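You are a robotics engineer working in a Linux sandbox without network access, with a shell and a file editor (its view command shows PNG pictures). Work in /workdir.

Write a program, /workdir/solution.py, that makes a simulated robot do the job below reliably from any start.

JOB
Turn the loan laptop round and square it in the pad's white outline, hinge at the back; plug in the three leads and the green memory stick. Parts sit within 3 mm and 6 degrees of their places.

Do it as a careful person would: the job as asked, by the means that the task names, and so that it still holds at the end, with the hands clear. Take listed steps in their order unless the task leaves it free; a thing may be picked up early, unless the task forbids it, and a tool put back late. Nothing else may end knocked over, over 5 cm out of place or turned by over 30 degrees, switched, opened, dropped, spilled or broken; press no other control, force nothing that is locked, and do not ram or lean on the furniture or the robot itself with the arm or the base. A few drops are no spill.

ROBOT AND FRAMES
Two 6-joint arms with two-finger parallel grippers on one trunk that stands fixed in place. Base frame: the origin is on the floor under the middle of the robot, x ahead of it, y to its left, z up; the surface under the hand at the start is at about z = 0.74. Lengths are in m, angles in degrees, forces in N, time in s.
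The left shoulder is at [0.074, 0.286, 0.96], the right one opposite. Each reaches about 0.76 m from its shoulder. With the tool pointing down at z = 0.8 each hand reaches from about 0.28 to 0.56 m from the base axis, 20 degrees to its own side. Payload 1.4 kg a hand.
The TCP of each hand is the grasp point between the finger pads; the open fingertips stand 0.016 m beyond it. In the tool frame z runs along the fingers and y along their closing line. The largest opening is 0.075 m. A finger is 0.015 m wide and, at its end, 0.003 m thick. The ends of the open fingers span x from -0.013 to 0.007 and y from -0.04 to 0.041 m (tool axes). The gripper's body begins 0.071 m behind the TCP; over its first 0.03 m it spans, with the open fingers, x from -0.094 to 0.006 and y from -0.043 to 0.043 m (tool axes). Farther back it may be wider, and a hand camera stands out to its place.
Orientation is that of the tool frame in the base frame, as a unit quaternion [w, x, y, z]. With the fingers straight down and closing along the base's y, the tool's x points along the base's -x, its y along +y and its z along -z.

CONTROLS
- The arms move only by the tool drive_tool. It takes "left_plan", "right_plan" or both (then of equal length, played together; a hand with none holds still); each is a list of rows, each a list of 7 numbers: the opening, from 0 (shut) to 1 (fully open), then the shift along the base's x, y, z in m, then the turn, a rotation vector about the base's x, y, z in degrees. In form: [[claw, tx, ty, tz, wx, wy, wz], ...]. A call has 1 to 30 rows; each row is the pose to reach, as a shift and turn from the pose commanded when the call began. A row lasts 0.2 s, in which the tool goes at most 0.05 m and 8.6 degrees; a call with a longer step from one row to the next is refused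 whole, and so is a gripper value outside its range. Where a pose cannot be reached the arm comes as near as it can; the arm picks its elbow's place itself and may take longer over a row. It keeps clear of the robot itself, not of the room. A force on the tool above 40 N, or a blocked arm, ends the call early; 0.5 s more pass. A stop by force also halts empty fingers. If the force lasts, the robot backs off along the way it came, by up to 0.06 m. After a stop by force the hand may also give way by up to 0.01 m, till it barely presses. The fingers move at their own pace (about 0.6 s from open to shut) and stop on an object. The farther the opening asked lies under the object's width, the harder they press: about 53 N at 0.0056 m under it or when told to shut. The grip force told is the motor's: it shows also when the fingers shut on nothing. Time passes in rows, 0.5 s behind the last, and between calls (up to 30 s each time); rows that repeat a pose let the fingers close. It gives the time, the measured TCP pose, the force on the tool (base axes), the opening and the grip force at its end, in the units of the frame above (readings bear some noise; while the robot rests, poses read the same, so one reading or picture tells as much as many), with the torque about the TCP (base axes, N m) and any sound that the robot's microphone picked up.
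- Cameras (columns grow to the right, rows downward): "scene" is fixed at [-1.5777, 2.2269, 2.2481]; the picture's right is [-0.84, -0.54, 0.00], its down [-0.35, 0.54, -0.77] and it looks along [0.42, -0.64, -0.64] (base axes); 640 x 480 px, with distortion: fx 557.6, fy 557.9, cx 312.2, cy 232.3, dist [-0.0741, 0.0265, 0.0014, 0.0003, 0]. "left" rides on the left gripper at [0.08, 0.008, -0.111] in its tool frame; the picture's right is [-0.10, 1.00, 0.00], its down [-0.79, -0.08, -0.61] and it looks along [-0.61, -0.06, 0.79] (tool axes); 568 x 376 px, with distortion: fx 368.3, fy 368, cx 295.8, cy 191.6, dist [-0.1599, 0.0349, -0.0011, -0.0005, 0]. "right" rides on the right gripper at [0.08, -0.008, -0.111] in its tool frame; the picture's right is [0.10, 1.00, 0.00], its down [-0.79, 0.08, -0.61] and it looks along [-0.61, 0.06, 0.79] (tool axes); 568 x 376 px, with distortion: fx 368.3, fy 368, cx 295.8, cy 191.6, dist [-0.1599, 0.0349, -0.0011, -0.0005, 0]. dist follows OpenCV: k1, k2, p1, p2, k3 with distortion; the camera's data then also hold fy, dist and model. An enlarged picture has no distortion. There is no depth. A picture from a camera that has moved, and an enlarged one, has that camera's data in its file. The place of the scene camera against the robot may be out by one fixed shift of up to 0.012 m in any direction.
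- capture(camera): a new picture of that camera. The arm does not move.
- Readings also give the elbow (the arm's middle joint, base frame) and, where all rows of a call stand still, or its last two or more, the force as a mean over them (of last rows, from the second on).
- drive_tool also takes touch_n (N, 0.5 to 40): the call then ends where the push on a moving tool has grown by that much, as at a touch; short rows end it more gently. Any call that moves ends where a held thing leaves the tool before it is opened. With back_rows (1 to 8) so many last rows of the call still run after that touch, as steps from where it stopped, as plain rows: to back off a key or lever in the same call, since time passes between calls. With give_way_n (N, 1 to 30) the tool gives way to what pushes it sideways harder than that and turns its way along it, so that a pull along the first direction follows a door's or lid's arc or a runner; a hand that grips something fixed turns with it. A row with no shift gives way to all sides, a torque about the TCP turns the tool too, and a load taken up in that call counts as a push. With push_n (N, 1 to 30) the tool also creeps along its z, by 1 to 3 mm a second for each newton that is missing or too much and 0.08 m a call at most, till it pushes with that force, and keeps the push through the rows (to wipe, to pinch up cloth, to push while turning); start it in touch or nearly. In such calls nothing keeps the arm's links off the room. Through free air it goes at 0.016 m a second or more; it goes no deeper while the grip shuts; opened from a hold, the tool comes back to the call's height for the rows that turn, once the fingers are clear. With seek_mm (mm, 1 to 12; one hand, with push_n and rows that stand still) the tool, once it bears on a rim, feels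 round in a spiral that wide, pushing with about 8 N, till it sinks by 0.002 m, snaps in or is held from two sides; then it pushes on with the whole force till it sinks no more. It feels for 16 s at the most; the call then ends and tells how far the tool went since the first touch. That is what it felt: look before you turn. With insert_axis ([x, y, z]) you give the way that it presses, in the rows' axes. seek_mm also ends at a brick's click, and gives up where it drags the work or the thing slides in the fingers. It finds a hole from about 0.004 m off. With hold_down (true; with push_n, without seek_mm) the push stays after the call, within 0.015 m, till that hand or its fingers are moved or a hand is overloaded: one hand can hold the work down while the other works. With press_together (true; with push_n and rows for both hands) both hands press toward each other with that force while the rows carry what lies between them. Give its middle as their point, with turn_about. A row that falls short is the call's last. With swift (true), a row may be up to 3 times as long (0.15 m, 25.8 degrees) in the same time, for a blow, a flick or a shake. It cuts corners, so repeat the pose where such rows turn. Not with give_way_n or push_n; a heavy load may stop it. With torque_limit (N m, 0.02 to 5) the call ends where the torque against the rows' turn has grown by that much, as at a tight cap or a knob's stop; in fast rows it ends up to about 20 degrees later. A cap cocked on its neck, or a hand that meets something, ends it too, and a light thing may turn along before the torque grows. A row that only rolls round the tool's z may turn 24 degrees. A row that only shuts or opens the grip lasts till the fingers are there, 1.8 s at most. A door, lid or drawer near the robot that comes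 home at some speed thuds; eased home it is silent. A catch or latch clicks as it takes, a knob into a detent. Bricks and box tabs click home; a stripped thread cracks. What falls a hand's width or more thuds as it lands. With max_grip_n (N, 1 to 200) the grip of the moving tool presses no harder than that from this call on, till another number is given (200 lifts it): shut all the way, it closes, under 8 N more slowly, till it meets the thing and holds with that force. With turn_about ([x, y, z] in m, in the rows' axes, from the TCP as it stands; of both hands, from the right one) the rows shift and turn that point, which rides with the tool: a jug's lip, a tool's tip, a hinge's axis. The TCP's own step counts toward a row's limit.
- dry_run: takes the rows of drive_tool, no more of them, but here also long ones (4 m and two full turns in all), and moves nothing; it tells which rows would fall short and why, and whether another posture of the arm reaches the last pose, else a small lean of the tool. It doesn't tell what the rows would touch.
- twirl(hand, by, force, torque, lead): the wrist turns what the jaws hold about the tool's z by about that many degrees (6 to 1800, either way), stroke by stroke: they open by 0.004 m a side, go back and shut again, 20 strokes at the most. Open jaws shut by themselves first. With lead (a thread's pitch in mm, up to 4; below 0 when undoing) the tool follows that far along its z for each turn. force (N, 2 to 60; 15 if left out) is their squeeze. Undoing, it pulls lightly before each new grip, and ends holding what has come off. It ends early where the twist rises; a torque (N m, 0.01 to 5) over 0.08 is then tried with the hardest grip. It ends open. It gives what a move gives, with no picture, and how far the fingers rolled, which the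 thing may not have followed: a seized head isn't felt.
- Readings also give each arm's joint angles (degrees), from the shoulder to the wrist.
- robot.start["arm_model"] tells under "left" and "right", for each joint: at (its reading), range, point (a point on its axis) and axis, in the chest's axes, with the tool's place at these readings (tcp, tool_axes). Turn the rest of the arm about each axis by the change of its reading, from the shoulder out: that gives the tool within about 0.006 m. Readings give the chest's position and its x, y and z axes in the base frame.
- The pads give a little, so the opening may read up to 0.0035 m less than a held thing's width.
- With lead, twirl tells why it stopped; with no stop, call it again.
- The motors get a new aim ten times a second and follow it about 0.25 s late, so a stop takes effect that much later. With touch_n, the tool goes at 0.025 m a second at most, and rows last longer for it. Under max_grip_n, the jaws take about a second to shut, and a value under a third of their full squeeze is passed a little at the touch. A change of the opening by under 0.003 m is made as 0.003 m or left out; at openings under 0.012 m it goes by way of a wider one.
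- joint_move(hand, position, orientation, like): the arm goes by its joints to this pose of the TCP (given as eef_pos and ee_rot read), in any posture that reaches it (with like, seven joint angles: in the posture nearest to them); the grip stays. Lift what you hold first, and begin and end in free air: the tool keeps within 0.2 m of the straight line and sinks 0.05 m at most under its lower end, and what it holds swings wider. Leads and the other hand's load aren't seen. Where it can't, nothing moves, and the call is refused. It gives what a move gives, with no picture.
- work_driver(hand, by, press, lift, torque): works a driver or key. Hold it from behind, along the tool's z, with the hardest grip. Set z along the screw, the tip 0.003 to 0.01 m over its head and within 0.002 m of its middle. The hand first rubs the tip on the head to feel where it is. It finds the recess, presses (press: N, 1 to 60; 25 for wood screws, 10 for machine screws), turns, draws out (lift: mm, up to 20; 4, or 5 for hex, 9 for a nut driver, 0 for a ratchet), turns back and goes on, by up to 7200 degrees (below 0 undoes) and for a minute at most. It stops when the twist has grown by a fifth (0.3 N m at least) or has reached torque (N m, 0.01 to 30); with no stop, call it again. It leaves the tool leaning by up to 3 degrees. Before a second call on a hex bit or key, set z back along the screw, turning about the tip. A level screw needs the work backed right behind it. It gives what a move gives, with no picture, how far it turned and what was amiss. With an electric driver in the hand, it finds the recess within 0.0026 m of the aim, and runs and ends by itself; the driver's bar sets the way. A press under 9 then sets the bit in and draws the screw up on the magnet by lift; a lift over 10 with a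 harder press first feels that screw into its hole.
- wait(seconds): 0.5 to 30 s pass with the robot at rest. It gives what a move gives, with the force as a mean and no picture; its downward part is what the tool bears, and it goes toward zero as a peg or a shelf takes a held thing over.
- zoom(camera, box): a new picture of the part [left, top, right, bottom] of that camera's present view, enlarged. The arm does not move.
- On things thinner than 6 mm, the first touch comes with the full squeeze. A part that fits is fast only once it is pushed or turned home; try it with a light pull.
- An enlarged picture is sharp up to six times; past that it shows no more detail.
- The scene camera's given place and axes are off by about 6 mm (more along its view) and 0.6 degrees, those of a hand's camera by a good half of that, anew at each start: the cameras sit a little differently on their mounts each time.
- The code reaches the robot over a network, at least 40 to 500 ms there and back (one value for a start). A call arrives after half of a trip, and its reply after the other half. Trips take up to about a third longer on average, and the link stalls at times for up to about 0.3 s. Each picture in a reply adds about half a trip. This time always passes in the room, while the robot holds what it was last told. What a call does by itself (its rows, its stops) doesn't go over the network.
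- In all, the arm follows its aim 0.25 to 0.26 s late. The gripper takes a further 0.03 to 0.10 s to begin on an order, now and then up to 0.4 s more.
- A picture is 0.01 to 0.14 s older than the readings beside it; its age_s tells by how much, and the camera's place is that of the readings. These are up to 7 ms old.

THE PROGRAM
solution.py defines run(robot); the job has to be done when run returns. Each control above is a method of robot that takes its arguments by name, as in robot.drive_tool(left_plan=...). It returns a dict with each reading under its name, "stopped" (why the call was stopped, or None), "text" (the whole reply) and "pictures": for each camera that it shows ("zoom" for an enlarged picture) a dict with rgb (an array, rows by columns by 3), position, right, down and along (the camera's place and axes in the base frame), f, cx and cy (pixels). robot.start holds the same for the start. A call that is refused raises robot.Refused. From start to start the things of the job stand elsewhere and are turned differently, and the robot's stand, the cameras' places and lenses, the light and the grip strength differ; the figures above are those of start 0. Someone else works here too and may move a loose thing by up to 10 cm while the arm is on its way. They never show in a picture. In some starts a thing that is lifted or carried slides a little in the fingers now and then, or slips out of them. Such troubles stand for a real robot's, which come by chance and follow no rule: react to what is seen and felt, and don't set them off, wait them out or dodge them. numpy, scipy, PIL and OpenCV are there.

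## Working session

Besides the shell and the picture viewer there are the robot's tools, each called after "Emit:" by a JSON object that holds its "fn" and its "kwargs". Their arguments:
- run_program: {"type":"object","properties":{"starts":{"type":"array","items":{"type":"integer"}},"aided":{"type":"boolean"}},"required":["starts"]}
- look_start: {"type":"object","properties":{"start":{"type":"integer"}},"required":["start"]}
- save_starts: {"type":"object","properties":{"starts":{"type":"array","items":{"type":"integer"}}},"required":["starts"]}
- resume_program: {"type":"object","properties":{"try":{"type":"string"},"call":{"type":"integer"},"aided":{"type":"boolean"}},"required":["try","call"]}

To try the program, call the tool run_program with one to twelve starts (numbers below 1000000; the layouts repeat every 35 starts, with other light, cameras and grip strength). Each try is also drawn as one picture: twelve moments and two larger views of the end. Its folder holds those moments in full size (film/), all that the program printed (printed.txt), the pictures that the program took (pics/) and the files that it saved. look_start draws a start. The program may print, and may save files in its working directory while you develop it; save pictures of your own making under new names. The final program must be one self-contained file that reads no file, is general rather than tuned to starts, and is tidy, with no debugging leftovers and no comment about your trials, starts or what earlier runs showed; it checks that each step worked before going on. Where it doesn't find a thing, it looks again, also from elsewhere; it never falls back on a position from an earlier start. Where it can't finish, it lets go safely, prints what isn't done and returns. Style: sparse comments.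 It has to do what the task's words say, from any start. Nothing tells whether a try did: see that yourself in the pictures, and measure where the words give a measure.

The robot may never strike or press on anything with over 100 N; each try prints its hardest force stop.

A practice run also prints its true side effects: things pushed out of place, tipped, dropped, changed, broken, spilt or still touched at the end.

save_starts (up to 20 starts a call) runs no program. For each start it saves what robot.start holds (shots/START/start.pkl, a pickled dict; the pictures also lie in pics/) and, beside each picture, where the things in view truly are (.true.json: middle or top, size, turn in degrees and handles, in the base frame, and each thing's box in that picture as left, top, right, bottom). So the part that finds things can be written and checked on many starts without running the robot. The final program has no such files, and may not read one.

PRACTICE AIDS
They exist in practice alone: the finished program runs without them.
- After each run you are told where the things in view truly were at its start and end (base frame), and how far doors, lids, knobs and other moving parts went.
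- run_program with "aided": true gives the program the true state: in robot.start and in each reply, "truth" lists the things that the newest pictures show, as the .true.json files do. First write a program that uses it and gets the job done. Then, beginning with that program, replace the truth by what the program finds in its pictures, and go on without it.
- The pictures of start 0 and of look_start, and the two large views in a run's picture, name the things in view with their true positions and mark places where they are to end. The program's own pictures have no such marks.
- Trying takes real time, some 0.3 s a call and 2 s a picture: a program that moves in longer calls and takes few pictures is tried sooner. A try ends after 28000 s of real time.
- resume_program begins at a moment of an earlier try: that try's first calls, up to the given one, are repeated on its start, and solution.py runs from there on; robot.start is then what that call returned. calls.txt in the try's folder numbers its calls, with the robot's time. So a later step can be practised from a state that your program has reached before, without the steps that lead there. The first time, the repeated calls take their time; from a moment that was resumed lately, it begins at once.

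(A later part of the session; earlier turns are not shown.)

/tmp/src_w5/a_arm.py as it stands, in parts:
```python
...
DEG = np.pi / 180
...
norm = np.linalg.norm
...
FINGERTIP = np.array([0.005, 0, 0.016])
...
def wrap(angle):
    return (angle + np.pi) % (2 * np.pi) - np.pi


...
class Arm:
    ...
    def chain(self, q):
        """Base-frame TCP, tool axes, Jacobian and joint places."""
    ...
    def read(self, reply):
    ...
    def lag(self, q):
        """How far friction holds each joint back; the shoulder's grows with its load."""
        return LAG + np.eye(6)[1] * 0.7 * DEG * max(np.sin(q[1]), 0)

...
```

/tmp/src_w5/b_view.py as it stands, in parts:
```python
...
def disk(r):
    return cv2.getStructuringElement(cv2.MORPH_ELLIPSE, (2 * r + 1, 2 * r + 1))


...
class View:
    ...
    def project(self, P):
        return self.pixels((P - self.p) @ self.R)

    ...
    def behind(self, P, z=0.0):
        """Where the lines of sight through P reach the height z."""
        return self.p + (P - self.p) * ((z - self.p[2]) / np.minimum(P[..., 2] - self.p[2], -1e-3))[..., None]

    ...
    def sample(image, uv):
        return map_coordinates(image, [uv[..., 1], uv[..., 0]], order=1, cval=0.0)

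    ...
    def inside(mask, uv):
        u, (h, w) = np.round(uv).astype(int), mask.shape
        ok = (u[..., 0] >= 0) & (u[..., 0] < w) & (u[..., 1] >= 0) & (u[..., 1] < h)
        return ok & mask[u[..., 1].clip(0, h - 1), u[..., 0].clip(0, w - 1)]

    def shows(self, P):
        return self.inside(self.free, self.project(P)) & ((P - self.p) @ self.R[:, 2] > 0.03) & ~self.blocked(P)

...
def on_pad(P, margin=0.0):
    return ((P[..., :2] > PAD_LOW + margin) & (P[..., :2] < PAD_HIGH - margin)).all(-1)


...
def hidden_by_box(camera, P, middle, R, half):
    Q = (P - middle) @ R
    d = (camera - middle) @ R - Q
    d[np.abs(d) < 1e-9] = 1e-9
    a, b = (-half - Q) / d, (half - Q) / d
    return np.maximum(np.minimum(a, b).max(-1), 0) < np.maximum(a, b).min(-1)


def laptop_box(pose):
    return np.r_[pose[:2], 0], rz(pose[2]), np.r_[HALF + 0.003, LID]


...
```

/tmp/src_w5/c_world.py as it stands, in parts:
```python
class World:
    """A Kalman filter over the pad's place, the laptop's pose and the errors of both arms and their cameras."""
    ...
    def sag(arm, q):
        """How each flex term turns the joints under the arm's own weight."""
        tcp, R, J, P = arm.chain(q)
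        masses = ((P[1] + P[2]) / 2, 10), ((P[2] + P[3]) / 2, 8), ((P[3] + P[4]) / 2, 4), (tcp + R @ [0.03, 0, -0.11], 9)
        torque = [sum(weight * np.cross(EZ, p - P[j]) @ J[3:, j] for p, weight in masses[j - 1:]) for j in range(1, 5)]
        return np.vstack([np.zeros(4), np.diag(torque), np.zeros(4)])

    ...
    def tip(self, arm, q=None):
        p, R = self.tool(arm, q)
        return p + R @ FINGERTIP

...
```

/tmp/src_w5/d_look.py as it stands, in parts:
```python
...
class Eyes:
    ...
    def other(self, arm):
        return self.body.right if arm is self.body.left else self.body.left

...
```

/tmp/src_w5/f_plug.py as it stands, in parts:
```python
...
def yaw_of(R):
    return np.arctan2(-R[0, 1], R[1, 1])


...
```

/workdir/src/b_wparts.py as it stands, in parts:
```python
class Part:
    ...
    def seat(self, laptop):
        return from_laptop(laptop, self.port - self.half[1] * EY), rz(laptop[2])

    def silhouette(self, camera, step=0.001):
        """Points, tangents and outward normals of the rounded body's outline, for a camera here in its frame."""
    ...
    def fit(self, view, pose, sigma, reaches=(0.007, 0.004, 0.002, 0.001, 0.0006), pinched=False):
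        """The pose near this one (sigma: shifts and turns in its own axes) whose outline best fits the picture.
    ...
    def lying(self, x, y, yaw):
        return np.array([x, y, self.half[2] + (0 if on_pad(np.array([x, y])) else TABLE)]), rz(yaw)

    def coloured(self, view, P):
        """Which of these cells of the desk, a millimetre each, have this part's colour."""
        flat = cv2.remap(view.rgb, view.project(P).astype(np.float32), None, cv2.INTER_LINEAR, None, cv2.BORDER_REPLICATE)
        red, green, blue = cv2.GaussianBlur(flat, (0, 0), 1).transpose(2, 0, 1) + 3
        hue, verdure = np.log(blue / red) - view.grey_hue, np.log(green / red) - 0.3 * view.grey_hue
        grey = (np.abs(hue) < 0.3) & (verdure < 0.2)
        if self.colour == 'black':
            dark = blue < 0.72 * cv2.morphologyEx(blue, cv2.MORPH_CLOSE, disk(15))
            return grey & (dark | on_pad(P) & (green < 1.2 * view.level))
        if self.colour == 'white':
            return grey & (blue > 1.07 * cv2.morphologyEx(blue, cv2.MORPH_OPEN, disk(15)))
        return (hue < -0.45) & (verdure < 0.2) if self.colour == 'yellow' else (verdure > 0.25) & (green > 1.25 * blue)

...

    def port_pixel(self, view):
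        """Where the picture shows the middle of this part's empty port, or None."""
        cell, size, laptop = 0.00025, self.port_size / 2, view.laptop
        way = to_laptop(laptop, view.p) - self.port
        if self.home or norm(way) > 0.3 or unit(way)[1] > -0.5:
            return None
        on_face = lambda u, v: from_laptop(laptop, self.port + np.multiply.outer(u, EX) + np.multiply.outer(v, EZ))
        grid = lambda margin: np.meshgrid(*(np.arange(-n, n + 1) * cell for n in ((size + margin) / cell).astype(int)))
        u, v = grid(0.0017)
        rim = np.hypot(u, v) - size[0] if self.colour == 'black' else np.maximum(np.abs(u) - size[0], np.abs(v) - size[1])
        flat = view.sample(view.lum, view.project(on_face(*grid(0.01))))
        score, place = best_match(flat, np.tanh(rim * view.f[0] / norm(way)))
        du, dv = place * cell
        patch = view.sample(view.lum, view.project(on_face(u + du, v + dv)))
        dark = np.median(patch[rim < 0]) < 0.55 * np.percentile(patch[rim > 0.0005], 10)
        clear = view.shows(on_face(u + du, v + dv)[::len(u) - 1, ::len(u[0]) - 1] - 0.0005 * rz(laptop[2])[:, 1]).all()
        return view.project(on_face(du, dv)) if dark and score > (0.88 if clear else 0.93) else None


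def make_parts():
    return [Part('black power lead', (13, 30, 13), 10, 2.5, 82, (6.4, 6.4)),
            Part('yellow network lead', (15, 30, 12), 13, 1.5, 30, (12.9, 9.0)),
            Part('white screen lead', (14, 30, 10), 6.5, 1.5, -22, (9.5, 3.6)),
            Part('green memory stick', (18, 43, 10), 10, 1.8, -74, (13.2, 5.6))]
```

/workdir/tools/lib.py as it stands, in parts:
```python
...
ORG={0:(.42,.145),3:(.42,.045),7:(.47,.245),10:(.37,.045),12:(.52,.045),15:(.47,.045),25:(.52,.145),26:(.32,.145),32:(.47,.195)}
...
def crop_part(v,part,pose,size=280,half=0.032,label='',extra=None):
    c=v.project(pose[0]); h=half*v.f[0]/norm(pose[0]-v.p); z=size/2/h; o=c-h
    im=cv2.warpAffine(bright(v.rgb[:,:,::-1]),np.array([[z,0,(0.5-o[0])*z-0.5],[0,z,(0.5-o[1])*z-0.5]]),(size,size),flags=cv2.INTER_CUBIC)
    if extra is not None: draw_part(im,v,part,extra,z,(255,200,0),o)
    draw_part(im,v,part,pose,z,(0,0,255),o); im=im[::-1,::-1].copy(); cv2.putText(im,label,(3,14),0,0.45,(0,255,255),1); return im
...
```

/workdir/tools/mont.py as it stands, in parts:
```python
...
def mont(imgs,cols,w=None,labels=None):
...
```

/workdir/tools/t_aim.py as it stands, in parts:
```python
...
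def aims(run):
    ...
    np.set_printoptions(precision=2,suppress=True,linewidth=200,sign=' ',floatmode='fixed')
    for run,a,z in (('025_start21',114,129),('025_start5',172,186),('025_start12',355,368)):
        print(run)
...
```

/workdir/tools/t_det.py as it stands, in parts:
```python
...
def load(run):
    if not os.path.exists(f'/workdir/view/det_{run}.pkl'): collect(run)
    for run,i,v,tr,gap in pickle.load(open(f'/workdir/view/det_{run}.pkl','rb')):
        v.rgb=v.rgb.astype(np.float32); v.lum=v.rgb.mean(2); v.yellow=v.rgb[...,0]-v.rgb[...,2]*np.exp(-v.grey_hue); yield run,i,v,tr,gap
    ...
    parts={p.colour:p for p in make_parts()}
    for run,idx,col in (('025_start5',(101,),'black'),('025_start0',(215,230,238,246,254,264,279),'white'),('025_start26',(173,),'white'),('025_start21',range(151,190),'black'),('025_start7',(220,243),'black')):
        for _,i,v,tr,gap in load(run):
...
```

```bash
cd /workdir && python3 - <<'E'
s=open('src/b_wparts.py').read()
a=s.index("    def coloured("); b=s.index("    def port_pixel(")
new='''    def coloured(self, view, P, seen):
        """Which of these cells of the desk, a millimetre each, have this part's colour."""
        flat = cv2.remap(view.rgb, view.project(P).astype(np.float32), None, cv2.INTER_LINEAR, None, cv2.BORDER_REPLICATE)
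        red, green, blue = cv2.GaussianBlur(flat, (0, 0), 1).transpose(2, 0, 1) + 3
        hue, verdure = np.log(blue / red) - view.grey_hue, np.log(green / red) - 0.3 * view.grey_hue
        if self.colour in ('yellow', 'green'):
            return (hue < -0.45) & (verdure < 0.2) if self.colour == 'yellow' else (verdure > 0.25) & (green > 1.25 * blue)
        grey = (np.abs(hue) < 0.3) & (verdure < 0.2)
        bare = grey & seen & ~on_pad(P, -0.003)
        desk = np.percentile(blue[bare], 60) if bare.sum() > 500 else 1.8 * view.level
        for size, low, high in ((61, 0.6, 1.4), (41, 0.75, 1.15), (31, 0.8, 1.1)):
            weight = (bare & (blue > low * desk) & (blue < high * desk)).astype(np.float32)
            total, count = (cv2.blur(cv2.blur(image, (size, size)), (size, size)) for image in (weight * blue, weight))
            desk = (total + 0.01 * desk) / (count + 0.01)
        return grey & (blue < 0.6 * desk if self.colour == 'black' else blue > np.where(on_pad(P, 0.003), 0.8, 1.08) * desk)

    def sightings(self, view, middle, span):
        """Poses within span of middle at which a patch of this part's colour and size lies."""
        steps = np.arange(-span - 0.04, span + 0.04, 0.001)
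        P = np.stack(np.broadcast_arrays(middle[0] + steps[None], middle[1] + steps[:, None], self.half[2]), -1)
        seen = view.shows(P) & ~hidden_by_box(view.p, P, *laptop_box(view.laptop))
        mask = cv2.morphologyEx((self.coloured(view, P, seen) & seen).astype(np.uint8), cv2.MORPH_OPEN, disk(4))
        count, labels, stats, _ = cv2.connectedComponentsWithStats(mask)
        for i in range(1, count):
            if 0.5 < stats[i, 4] / (4e6 * self.half[0] * self.half[1]) < 3.2:
                cells = P[labels == i, :2]
                axis = np.linalg.eigh(np.cov(cells.T))[1][:, 1]
                yaw = wrap(2 * np.arctan2(-axis[0], axis[1])) / 2
                slack = np.ptp(cells @ axis) / 2 - self.half[1]
                for shift, turn in itertools.product((0, -0.6, 0.6)[:3 if slack > 0.007 else 1], (0, np.pi)[:1 + self.corded]):
                    yield self.lying(*cells.mean(0) + shift * slack * axis, yaw + turn)

    def contrast(self, view, pose):
        """How much the body stands out from the desk on its worst side (0 if partly hidden), and how much its boot does."""
        (p, R), image, end = pose, self.key(view) / view.level, self.half[1]

        def shade(P):
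            P = p + P @ R.T
            return np.median(view.sample(image, view.project(P))) if len(P) and view.shows(P).all() else np.nan

        line = lambda x, y0, y1, z=0.0: np.linspace([x, y0, z], [x, y1, z], 7)
        P, _, N = self.silhouette((view.p - p) @ R)
        ring, flank = P + 0.004 * N, np.abs(P[:, 1]) < end - 0.002
        around = [shade(ring[flank & (side * P[:, 0] > 0)]) for side in (-1, 1)]
        around += [np.min([shade(line(x, y, y + 0.002)) for x in (-0.009, 0.009)]) for y in (end + 0.006, -end - 0.008)]
        body = shade(line(0, 0.004 - end, end - 0.004, self.half[2]))
        boot = [shade(line(x, -end - 0.022, -end - 0.01)) for x in (0, -0.011, 0.011)]
        return np.nan_to_num([body - np.max(around), boot[0] - np.fmax(*boot[1:])])

    def find(self, view, middle, span, *hints):
        """Poses at which the part seems to lie in this picture, best first."""
        rated, best = [], []
        for guess in (*hints, *self.sightings(view, middle, span)):
            pose, share = self.fit(view, guess, self.LYING)
            body, boot = self.contrast(view, pose)
            if share > 0.35 and body > 3 * self.least:
                lead = np.clip(boot / body, -1, 1) + 0.3 * pose[1][1, 1]
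                rated.append((2 * share + min(body, 1) + self.corded * lead, pose))
        for _, pose in sorted(rated, key=lambda item: -item[0]):
            if all(norm(pose[0] - other[0]) > 0.025 for other in best):
                best.append(pose)
        return best

'''
s=s[:a]+new+s[b:]
open('src/b_wparts.py','w').write(s)
E
cat > tools/t_det2.py <<'E'
from t_det import *
import sys
parts={p.colour:p for p in make_parts()}
runs=sys.argv[1:] or ['024_start18','025_start0','025_start5','025_start7','025_start12','025_start21','025_start26']
TP={c:[] for c in parts}; pics=[]; V={c:0 for c in parts}
r2=lambda c:' '.join(f'{k:.2f}' for k in c)
for run in runs:
    done=[]
    for _,i,v,tr,gap in load(run):
        key=np.r_[v.p,0.3*v.R[:,2],np.concatenate([tr[c][0] if c in tr else np.zeros(3) for c in parts])]
        if any(norm(key-k)<0.02 for k in done): continue
        done.append(key)
        for col,t in tr.items():
            p=parts[col]
            ring=t[0]+np.array([[x,y,0] for x in (-0.016,0.016) for y in (-0.03,0.03)])@t[1].T
            vis=v.shows(ring).all() and norm(t[0]-v.p)<0.42; V[col]+=vis
            F=p.find(v,np.array([0,-0.33]),0.22)
            F=[f for f in F if -0.47<f[0][1]<-0.17 and abs(f[0][0])<0.27 and norm(f[0]-p.seat(v.laptop)[0])>0.015]
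            ok=[f for f in F if norm(f[0]-t[0])<0.015]
            def note(kind,f,*a):
                print(len(pics),kind,run[4:],i,col,(f[0][:2]*1000).round(),round(yaw_of(f[1])/DEG),r2(p.contrast(v,f)),*a); pics.append(crop_part(v,p,f,200,0.05,f'{len(pics)} {kind} {col}'))
            for f in F:
                if norm(f[0]-t[0])<0.015:
                    dy=abs(wrap(yaw_of(f[1])-yaw_of(t[1])))/DEG; TP[col].append(p.contrast(v,f)[0])
                    if dy>12: note('YAW',f,round(dy))
                else: note('FP',f,vis)
            if vis and not ok:
                pose,sh=p.fit(v,t,p.LYING); note('MISS',pose,round(sh,2),len(list(p.sightings(v,t[0],0.0))),round(norm(t[0]-v.p),2),gap)
for c in TP: print(c,V[c],len(TP[c]),r2(np.percentile(TP[c],[0,5,50])))
cv2.imwrite('/workdir/view/m.png',mont(pics[:40],8))
E
time ./py tools/t_det2.py | tail -60
```

```text
0 YAW start18 75 white [ -23. -275.] -174 0.46 0.01 179
1 MISS start0 123 yellow [  85. -300.] 6 0.00 2.62 0.97 2 0.28 0.0
2 MISS start0 169 yellow [  85. -300.] 6 0.00 2.48 0.94 2 0.29 0.0
3 YAW start5 314 black [ 120. -252.] 178 1.23 0.20 175
4 YAW start12 131 black [ 154. -302.] -174 1.04 0.05 174
5 YAW start12 429 black [ 140. -246.] 165 1.04 0.00 175
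6 FP start26 78 black [ -25. -298.] -10 1.03 0.24 False
7 MISS start26 78 white [ -38. -277.] -8 0.69 -0.09 0.47 2 0.26 0.035
black 22 36 0.31 0.38 0.90
yellow 24 31 1.34 1.43 2.31
white 20 28 0.34 0.39 0.82
green 18 22 1.15 1.27 1.95
real	0m31.275s
user	0m29.528s
sys	0m2.123s
```

View /workdir/view/m.png

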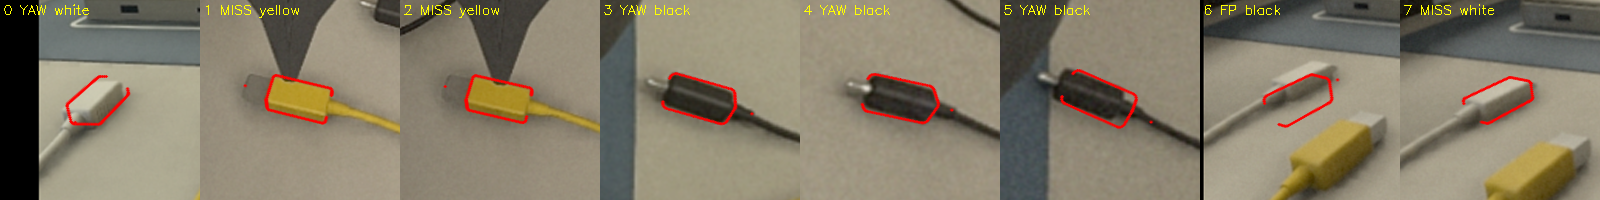

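```bash
cd /workdir && python3 - <<'E'
s=open('src/b_wparts.py').read()
a=s.index("    def sightings("); b=s.index("    def contrast(")
s=s[:a]+'''    def sightings(self, P, mask):
        """Poses at which a patch of this part's size lies in the mask."""
        count, labels, stats, _ = cv2.connectedComponentsWithStats(cv2.morphologyEx(mask, cv2.MORPH_OPEN, disk(4)))
        for i in range(1, count):
            if 0.5 < stats[i, 4] / (4e6 * self.half[0] * self.half[1]) < 3.2:
                cells = P[labels == i, :2]
                axis = np.linalg.eigh(np.cov(cells.T))[1][:, 1]
                yaw = wrap(2 * np.arctan2(-axis[0], axis[1])) / 2
                slack = np.ptp(cells @ axis) / 2 - self.half[1]
                for shift in (0, -0.6, 0.6) if slack > 0.007 else (0,):
                    for turn in (0, np.pi) if self.corded and abs(yaw) > 60 * DEG else (0,):
                        yield self.lying(*cells.mean(0) + shift * slack * axis, yaw + turn)

'''+s[b:]
a=s.index("    def find("); b=s.index("    def port_pixel(")
s=s[:a]+'''    def find(self, view, middle, span, *hints):
        """Poses within span of middle at which the part seems to lie in this picture, best first."""
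        steps = np.arange(-span - 0.04, span + 0.04, 0.001)
        P = np.stack(np.broadcast_arrays(middle[0] + steps[None], middle[1] + steps[:, None], self.half[2]), -1)
        seen = view.shows(P) & ~hidden_by_box(view.p, P, *laptop_box(view.laptop))
        mask, rated, best = self.coloured(view, P, seen) & seen, [], []
        for guess in (*hints, *self.sightings(P, mask.astype(np.uint8))):
            pose, share = self.fit(view, guess, self.LYING)
            body, boot = self.contrast(view, pose)
            spine = view.behind(pose[0] + np.linspace([0, -0.01, 0.004], [0, 0.01, 0.004], 9) @ pose[1].T, self.half[2])
            if share > 0.35 and body > 3 * self.least and view.inside(mask, (spine - P[0, 0])[:, :2] * 1000).mean() > 0.6:
                rated.append((2 * share + min(body, 1) + self.corded * np.clip(boot / body, -1, 1), pose))
        for _, pose in sorted(rated, key=lambda item: -item[0]):
            if all(norm(pose[0] - other[0]) > 0.025 for other in best):
                best.append(pose)
        return best

'''+s[b:]
open('src/b_wparts.py','w').write(s)
E
sed -i 's/,len(list(p.sightings(v,t\[0\],0.0)))//' tools/t_det2.py; ./py tools/t_det2.py | tail -30; ./sh 025_start7 1 4000 | grep -A60 "===== yellow" | grep -v "fit " | head -75; ./sh 025_start21 1 60 ZZZ| head -50
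```

```text
0 MISS start0 123 yellow [  85. -300.] 6 0.00 2.62 0.97 0.28 0.0
1 MISS start0 169 yellow [  85. -300.] 6 0.00 2.48 0.94 0.29 0.0
2 FP start26 78 black [ -25. -298.] -10 1.03 0.24 False
3 MISS start26 78 white [ -38. -277.] -8 0.69 -0.09 0.47 0.26 0.035
black 22 35 0.31 0.38 0.88
yellow 24 31 1.34 1.43 2.31
white 20 27 0.34 0.40 0.82
green 18 22 1.15 1.27 1.95
5 look left 1 1 0 lap [-18.7 186.1] -70.7 true ([-19., 185.], -71.0)
8 look right 1 1 0 lap [-18.4 186.1] -70.7 true ([-19., 185.], -71.0)
14 stroke left 0 156.0 True
17 look left 1 1 0 lap [ 36.8 113.5] -42.9 true ([ 37., 114.], -43.0)
22 stroke left 88 156.0 True
25 look left 1 1 0 lap [-31.7 28.2] -23.9 true ([-32., 28.], -24.0)
30 stroke left 4 100.8 True
33 look left 1 1 0 lap [42.3 -5.1] 1.8 true ([42., -5.], 2.0)
38 stroke left 37 29.4 True
41 look left 1 1 0 lap [18.1 -2.7] 1.4 true ([18., -3.], 2.0)
54 stroke left 36 18.7 True
57 look left 1 1 0 lap [ 2.1 -3.5] -0.4 true ([ 2., -3.], 0.0)
68 stroke left 72 3.4 True
71 look left 1 1 0 lap [ 2.4 -0.3] -0.0 true ([3., 0.], 0.0)
80 stroke left 39 2.5 True
83 look left 1 1 0 lap [-1.3 -0.4] -0.0 true ([-1., 0.], 0.0)
90 stroke left 12 1.2 True
93 look left 1 1 0 lap [-0. -0.4] 0.0 true ([-0., 0.], 0.0)
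93 ===== black power lead
96 look left 1 1 0 lap [ 0. -0.3] 0.0 true ([-0., 0.], 0.0)
103 look right 1 1 0 lap [ 0. -0.3] 0.0 true ([-0., 0.], 0.0)
106 look right 1 1 0 lap [ 0.2 -0.3] 0.0 true ([-0., 0.], 0.0)
 fit 107 black 0.93 [-0.3 1.9 -1. ] [-0.1 0.1 -1.3]
107 hover [ 137.2 -331.4 5.6] ([ 135.3, -320.7, 4.2], 3) ([ 136., -323., 5.], 4.0, 90) (30, 0, False)
111 take True 0.0121 [ 136.2 -326.4 -1.2]
112 look right 1 1 0 lap [ 0.2 -0.3] 0.0 true ([-0., 0.], 0.0)
112 held [ 135.9 -320.7 4.2] ([ 138., -323., 6.], 3.0, 90) nose [ 52.6 -135.1 -6.7]
 fit 113 black 1.0 [-0. 1.7 0.1] [ 0. 0. -0.]
113 gauged [ 136.3 -318.8 4.3] ([ 138., -323., 6.], 3.0, 90)
116 look right 1 1 4 lap [0.1 0.4] 0.1 true ([-0., 0.], 0.0)
116 held [ 81.9 -216.8 12.9] ([ 83., -222., 13.], 0.0, 90) nose [ 0.5 -32. 1.4]
121 look right 1 1 2 lap [0.2 0.3] 0.1 true ([-0., 0.], 0.0)
121 held [ 85.6 -195.7 14.9] ([ 86., -200., 16.], 0.0, 90) nose [ 3.5 -10.5 4.3]
126 lined [0. 0.] [ 3. -6.8 3.1]
127 F 2 [0.2 0.3 5. ] [ 1.3 -0.7 -1.4] [1.3 1.8 1.4] []
128 F 4 [-0.3 4.5 7.2] [-4.8 -6.9 2.3] [-1.5 1.5 0.7] []
129 F 6 [0. 5.8 6.7] [-2.3 -7.7 1.4] [0.3 3.6 1. ] []
130 F 9 [0.1 7. 7. ] [ -1.5 -10.9 2. ] [-0.4 5.8 1.6] []
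131 F 12 [-0. 8.2 7.3] [ -5.2 -16.4 2.9] [-0.5 9.6 1.5] []
132 F 15 [-0.2 9.7 7.9] [ -0.6 -15.5 1.8] [-1.2 12.5 5. ] []
133 F 18 [-0.3 10.9 8.2] [ -2.7 -21.2 2.6] [ 0.6 15.9 6.3] []
134 F 21 [-0.5 12.5 8.8] [ -2.7 -24. 2.5] [ 0.2 18. 8.4] []
135 F 24 [-0.8 13.7 9.1] [ -2.5 -26.5 1.4] [ 1. 21.6 10.7] []
136 F 27 [-0.7 15. 9.2] [ -6.9 -33.3 3.2] [ 1.1 23.5 11. ] []
137 !!! None stopped in row 5 (right hand): the arm was blocked; the commanded pose is now the measured one
Trouble: a move ended early: stopped in row 5 (right hand): the arm was blocked; the commanded pose is now the measured one
150 look right 1 1 0 lap [0.3 0.3] 0.1 true ([-0., 0.], 0.0)
150 ===== black power lead
153 look left 1 1 0 lap [0.4 0.3] 0.0 true ([-0., 0.], 0.0)
160 look right 1 1 0 lap [0.4 0.2] 0.0 true ([-0., 0.], 0.0)
```

```bash
cd /workdir && sed -i "s/blue < 0.6 \* desk if self.colour == 'black'/blue < 0.53 * desk if self.colour == 'black'/" src/b_wparts.py && ./py tools/t_det2.py | tail -8; cat tools/t_aim.py
```

```text
0 MISS start0 123 yellow [  85. -300.] 6 0.00 2.62 0.97 0.28 0.0
1 MISS start0 169 yellow [  85. -300.] 6 0.00 2.48 0.94 0.29 0.0
2 FP start26 78 black [ -24. -295.] -10 1.06 0.02 False
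3 MISS start26 78 white [ -38. -277.] -8 0.69 -0.09 0.47 0.26 0.035
black 22 35 0.35 0.38 0.87
yellow 24 31 1.34 1.43 2.31
white 20 27 0.34 0.40 0.82
green 18 22 1.15 1.27 1.95
from lib import *
def aims(run):
    log=pickle.load(open(glob.glob(f'/workdir/runs/{run}*')[0]+'/log.pkl','rb')); b=Body(Fake(log[0][2])); A=b.right; pose=None
    for i,(name,kw,r) in enumerate(log[1:],1):
        q0=A.q.copy()
        if 'left_joint angles' in r: b.take(r)
        if name=='joint_move' and kw['hand']=='right': pose=(np.array(kw['position']),Rotation.from_quat(np.roll(kw['orientation'],-1)).as_matrix())
        elif name=='drive_tool' and 'right_plan' in kw:
            row=np.array(kw['right_plan'][-1]); pose=(pose[0]+row[1:4],rmat(row[4:]*DEG)@pose[1])
        else: continue
        yield i,name,A.solve(*pose)[0],q0,A.q.copy(),A
if __name__=='__main__':
    np.set_printoptions(precision=2,suppress=True,linewidth=200,sign=' ',floatmode='fixed')
    for run,a,z in (('025_start21',114,129),('025_start5',172,186),('025_start12',355,368)):
        print(run)
        for i,name,aim,q0,q,A in aims(run):
            if a<=i<=z: print(i,'moved',(q-q0)/DEG,'resid',(aim-q)/DEG)
            if i==z: print('q',q/DEG,'lag',A.lag(q)/DEG); print(A.chain(q)[2][:3]*DEG*1000)
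```

```bash
cd /workdir && cat > /tmp/a.py <<'E'
from t_aim import *
np.set_printoptions(precision=2,suppress=True,linewidth=200,sign=' ',floatmode='fixed')
D={j:[] for j in range(6)}
runs=['024_start18','025_start0','025_start5','025_start7','025_start12','025_start21','025_start26']
for ri,run in enumerate(runs):
    for i,name,aim,q0,q,A in aims(run):
        tcp,R,J,P=A.chain(q); tip=tcp+R@FINGERTIP
        if name!='drive_tool' or tip[2]<0.7465 or norm(A.force)>9 or norm(aim-q)>5*DEG: continue
        tq=np.r_[0,np.diag(World.sag(A,q)[1:5]),0]
        for j in range(6):
            d=q[j]-q0[j]
            if abs(d)>0.15*DEG and tip[1]<ORG[int(run.split('start')[1])][1]-0.19: D[j].append((ri,np.sign(d),tq[j],(aim[j]-q[j])/DEG,abs(d)/DEG,A.lag(q)[j]/DEG))
for j in range(6):
    a=np.array(D[j]); print('joint',j,len(a),'tq range',np.percentile(a[:,2],[2,50,98]))
    for s in (1,-1):
        for small in (1,0):
            m=(a[:,1]==s)&((a[:,4]<1.5)==small); b=a[m]
            if len(b)<8: continue
            X=np.c_[np.ones(len(b)),np.abs(b[:,2])]; y=s*b[:,3]; w=np.ones(len(b))
            for _ in range(10):
                c=np.linalg.lstsq(X*w[:,None],y*w,rcond=None)[0]; r=y-X@c; w=1/np.sqrt(1+(r/0.15)**2)
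            print('   dir',s,'small' if small else 'large',len(b),c,'mad',round(np.median(np.abs(r)),2),'old mad',round(np.median(np.abs(y-b[:,5])),2),'per run',np.array([np.median(r[b[:,0]==k]) if (b[:,0]==k).any() else 0 for k in range(7)]))
E
./py /tmp/a.py; ./py tools/t_aim.py | head -24
```

```text
joint 0 489 tq range [ 0.00  0.00  0.00]
   dir 1 small 109 [ 0.32  0.00] mad 0.09 old mad 0.08 per run [-0.00  0.01 -0.03 -0.04 -0.02  0.11  0.11]
   dir 1 large 143 [ 0.12  0.00] mad 0.13 old mad 0.17 per run [-0.02 -0.00 -0.08 -0.05 -0.02  0.10  0.03]
   dir -1 small 13 [ 0.22  0.00] mad 0.14 old mad 0.11 per run [ 0.06 -0.07 -0.06  0.14 -0.10  0.16  0.00]
   dir -1 large 224 [ 0.15  0.00] mad 0.14 old mad 0.18 per run [ 0.08  0.01 -0.05 -0.05 -0.20  0.02  0.11]
joint 1 507 tq range [  2.75   7.70  11.31]
   dir 1 small 84 [ 0.49  0.09] mad 0.14 old mad 0.15 per run [ 0.01 -0.09 -0.00 -0.21  0.03  0.22  0.08]
   dir 1 large 187 [-0.03  0.14] mad 0.22 old mad 0.23 per run [-0.07 -0.08  0.02  0.05 -0.09 -0.04  0.17]
   dir -1 small 15 [ 0.42  0.11] mad 0.19 old mad 0.23 per run [ 0.01  0.19 -2.21 -0.03 -0.04  0.37 -0.02]
   dir -1 large 221 [ 0.31  0.16] mad 0.17 old mad 0.33 per run [-0.14  0.10 -0.11  0.02 -0.11  0.08 -0.08]
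joint 2 508 tq range [ 2.63  3.68  4.74]
   dir 1 small 38 [ 0.76 -0.09] mad 0.22 old mad 0.32 per run [-0.05 -0.01 -0.91  0.14  0.08 -1.41  0.06]
   dir 1 large 211 [ 0.22  0.09] mad 0.25 old mad 0.29 per run [-0.08  0.08 -0.03  0.06 -0.08  0.10 -0.05]
   dir -1 small 91 [ 1.08 -0.08] mad 0.18 old mad 0.21 per run [-0.05  0.00  0.09  0.06 -0.17 -0.08 -0.09]
   dir -1 large 168 [ 0.49  0.10] mad 0.45 old mad 0.46 per run [-0.31 -0.15  0.22  0.02 -0.17  0.02  0.24]
joint 3 512 tq range [-0.96 -0.48  0.48]
   dir 1 small 48 [ 0.55 -0.26] mad 0.19 old mad 0.26 per run [ 0.06 -0.14  0.40  0.38 -0.04  0.15 -0.02]
   dir 1 large 172 [ 0.72 -0.29] mad 0.26 old mad 0.26 per run [-0.16  0.15  0.15  0.03 -0.02 -0.14  0.13]
   dir -1 small 60 [ 0.45 -0.06] mad 0.21 old mad 0.26 per run [ 0.05 -0.07  0.54  0.07  0.03 -0.10 -0.06]
   dir -1 large 232 [ 0.56 -0.07] mad 0.21 old mad 0.21 per run [ 0.12  0.05  0.26  0.10 -0.18 -0.06 -0.09]
joint 4 376 tq range [-0.65 -0.25  0.35]
   dir 1 small 172 [ 0.39 -0.17] mad 0.15 old mad 0.32 per run [ 0.14 -0.05  0.19  0.03 -0.40 -0.08 -0.07]
   dir 1 large 44 [ 0.61  0.05] mad 0.1 old mad 0.1 per run [-0.10 -0.03  0.10  0.12  0.03 -0.10  0.09]
   dir -1 small 114 [ 0.29  0.76] mad 0.16 old mad 0.27 per run [ 0.05  0.07  0.28 -0.01  0.11 -0.15 -0.54]
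   dir -1 large 46 [ 0.33  1.76] mad 0.09 old mad 0.24 per run [-0.00 -0.07  0.06  0.05  0.13 -0.21 -0.07]
joint 5 506 tq range [ 0.00  0.00  0.00]
   dir 1 small 128 [ 0.55  0.00] mad 0.14 old mad 0.14 per run [-0.02  0.08  0.05 -0.18 -0.13  0.30  0.00]
   dir 1 large 148 [ 0.64  0.00] mad 0.13 old mad 0.13 per run [-0.03  0.08  0.07 -0.07 -0.06  0.03  0.04]
   dir -1 small 35 [ 0.47  0.00] mad 0.17 old mad 0.19 per run [-0.09  0.08 -0.01 -0.11 -0.04  0.00  0.00]
   dir -1 large 195 [ 0.65  0.00] mad 0.17 old mad 0.17 per run [ 0.01 -0.14  0.06 -0.10 -0.10  0.12  0.07]
025_start21
114 moved [ 12.73  -7.88  11.77 -10.75   3.57  16.83] resid [-0.06 -2.01  0.43 -0.26  0.43  0.57]
115 moved [ 0.15  1.10  0.29 -2.51  0.00  0.49] resid [ 0.45  1.97 -2.06  0.15  0.09  0.78]
117 moved [ 1.20  0.68 -2.78  1.23  0.23  1.39] resid [ 0.30  2.11 -2.06  1.42  0.17  0.57]
118 moved [ 0.15  1.37 -2.19  1.03  0.03  0.23] resid [ 0.61  1.70 -1.33  0.69  0.09  0.82]
119 moved [ 0.40  0.82 -1.32  0.26  0.02  0.19] resid [ 0.58  1.68 -1.23  0.69  0.33  1.01]
120 moved [ 0.03  0.65 -1.19  0.34  0.01  0.10] resid [ 0.72  1.44 -0.68  0.43  0.45  1.10]
122 moved [ 0.29 -0.02  0.02  0.08  0.33  0.39] resid [ 0.42  0.17  0.51 -0.24 -0.01  0.68]
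123 moved [ 0.00  0.06  0.19 -0.09 -0.02 -0.00] resid [ 0.52  1.52 -1.04 -0.07 -0.55  0.74]
124 moved [-0.02  0.01 -0.38  0.02 -0.01  0.04] resid [ 0.47  0.83 -0.64 -0.00 -0.53  0.60]
125 moved [ 0.03  0.51 -0.53 -0.04  0.02  0.08] resid [ 0.56  1.13 -0.29  0.19 -0.45  0.70]
126 moved [ 0.11 -0.03 -0.09  0.11 -0.00 -0.01] resid [ 0.53  0.23  0.12  0.34 -0.42  0.80]
127 moved [ 0.42 -0.07  0.12 -0.68 -1.03  0.02] resid [ 0.56 -0.92  0.79 -0.99 -1.05  0.52]
128 moved [ 0.40  0.69 -1.90  1.20  0.12  0.49] resid [ 1.52  1.74 -1.39 -2.65 -1.61  0.86]
129 moved [ 0.11  1.04 -2.10  1.43  0.11  0.50] resid [ 2.41  1.37 -1.15 -5.14 -3.14  0.73]
q [ 35.32  68.21  47.03  44.97  65.21 -52.59] lag [ 0.25  1.35  0.75  0.60  0.62  0.55]
[[-6.28 -2.66 -4.06 -3.34  1.86 -0.77]
 [ 7.71 -1.88 -2.87 -2.37 -2.23 -0.03]
 [ 0.00 -9.57 -5.29 -0.98 -0.62 -0.02]]
025_start5
172 moved [13.37 -2.02 -2.13 -3.61  4.07 19.60] resid [-0.06  0.57 -1.06 -0.99  0.51  0.76]
173 moved [ 0.49  2.40 -0.28 -3.29  0.21  1.01] resid [ 0.29  1.17 -0.98 -0.83  0.28  0.63]
175 moved [ 1.66 -0.07 -1.13  0.14  0.20  1.51] resid [ 0.04  0.33 -1.47  1.01  0.30  0.56]
176 moved [ 0.35  0.50 -0.74  0.07 -0.00  0.61] resid [ 0.26  1.40 -1.47  0.67  0.44  0.55]
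```

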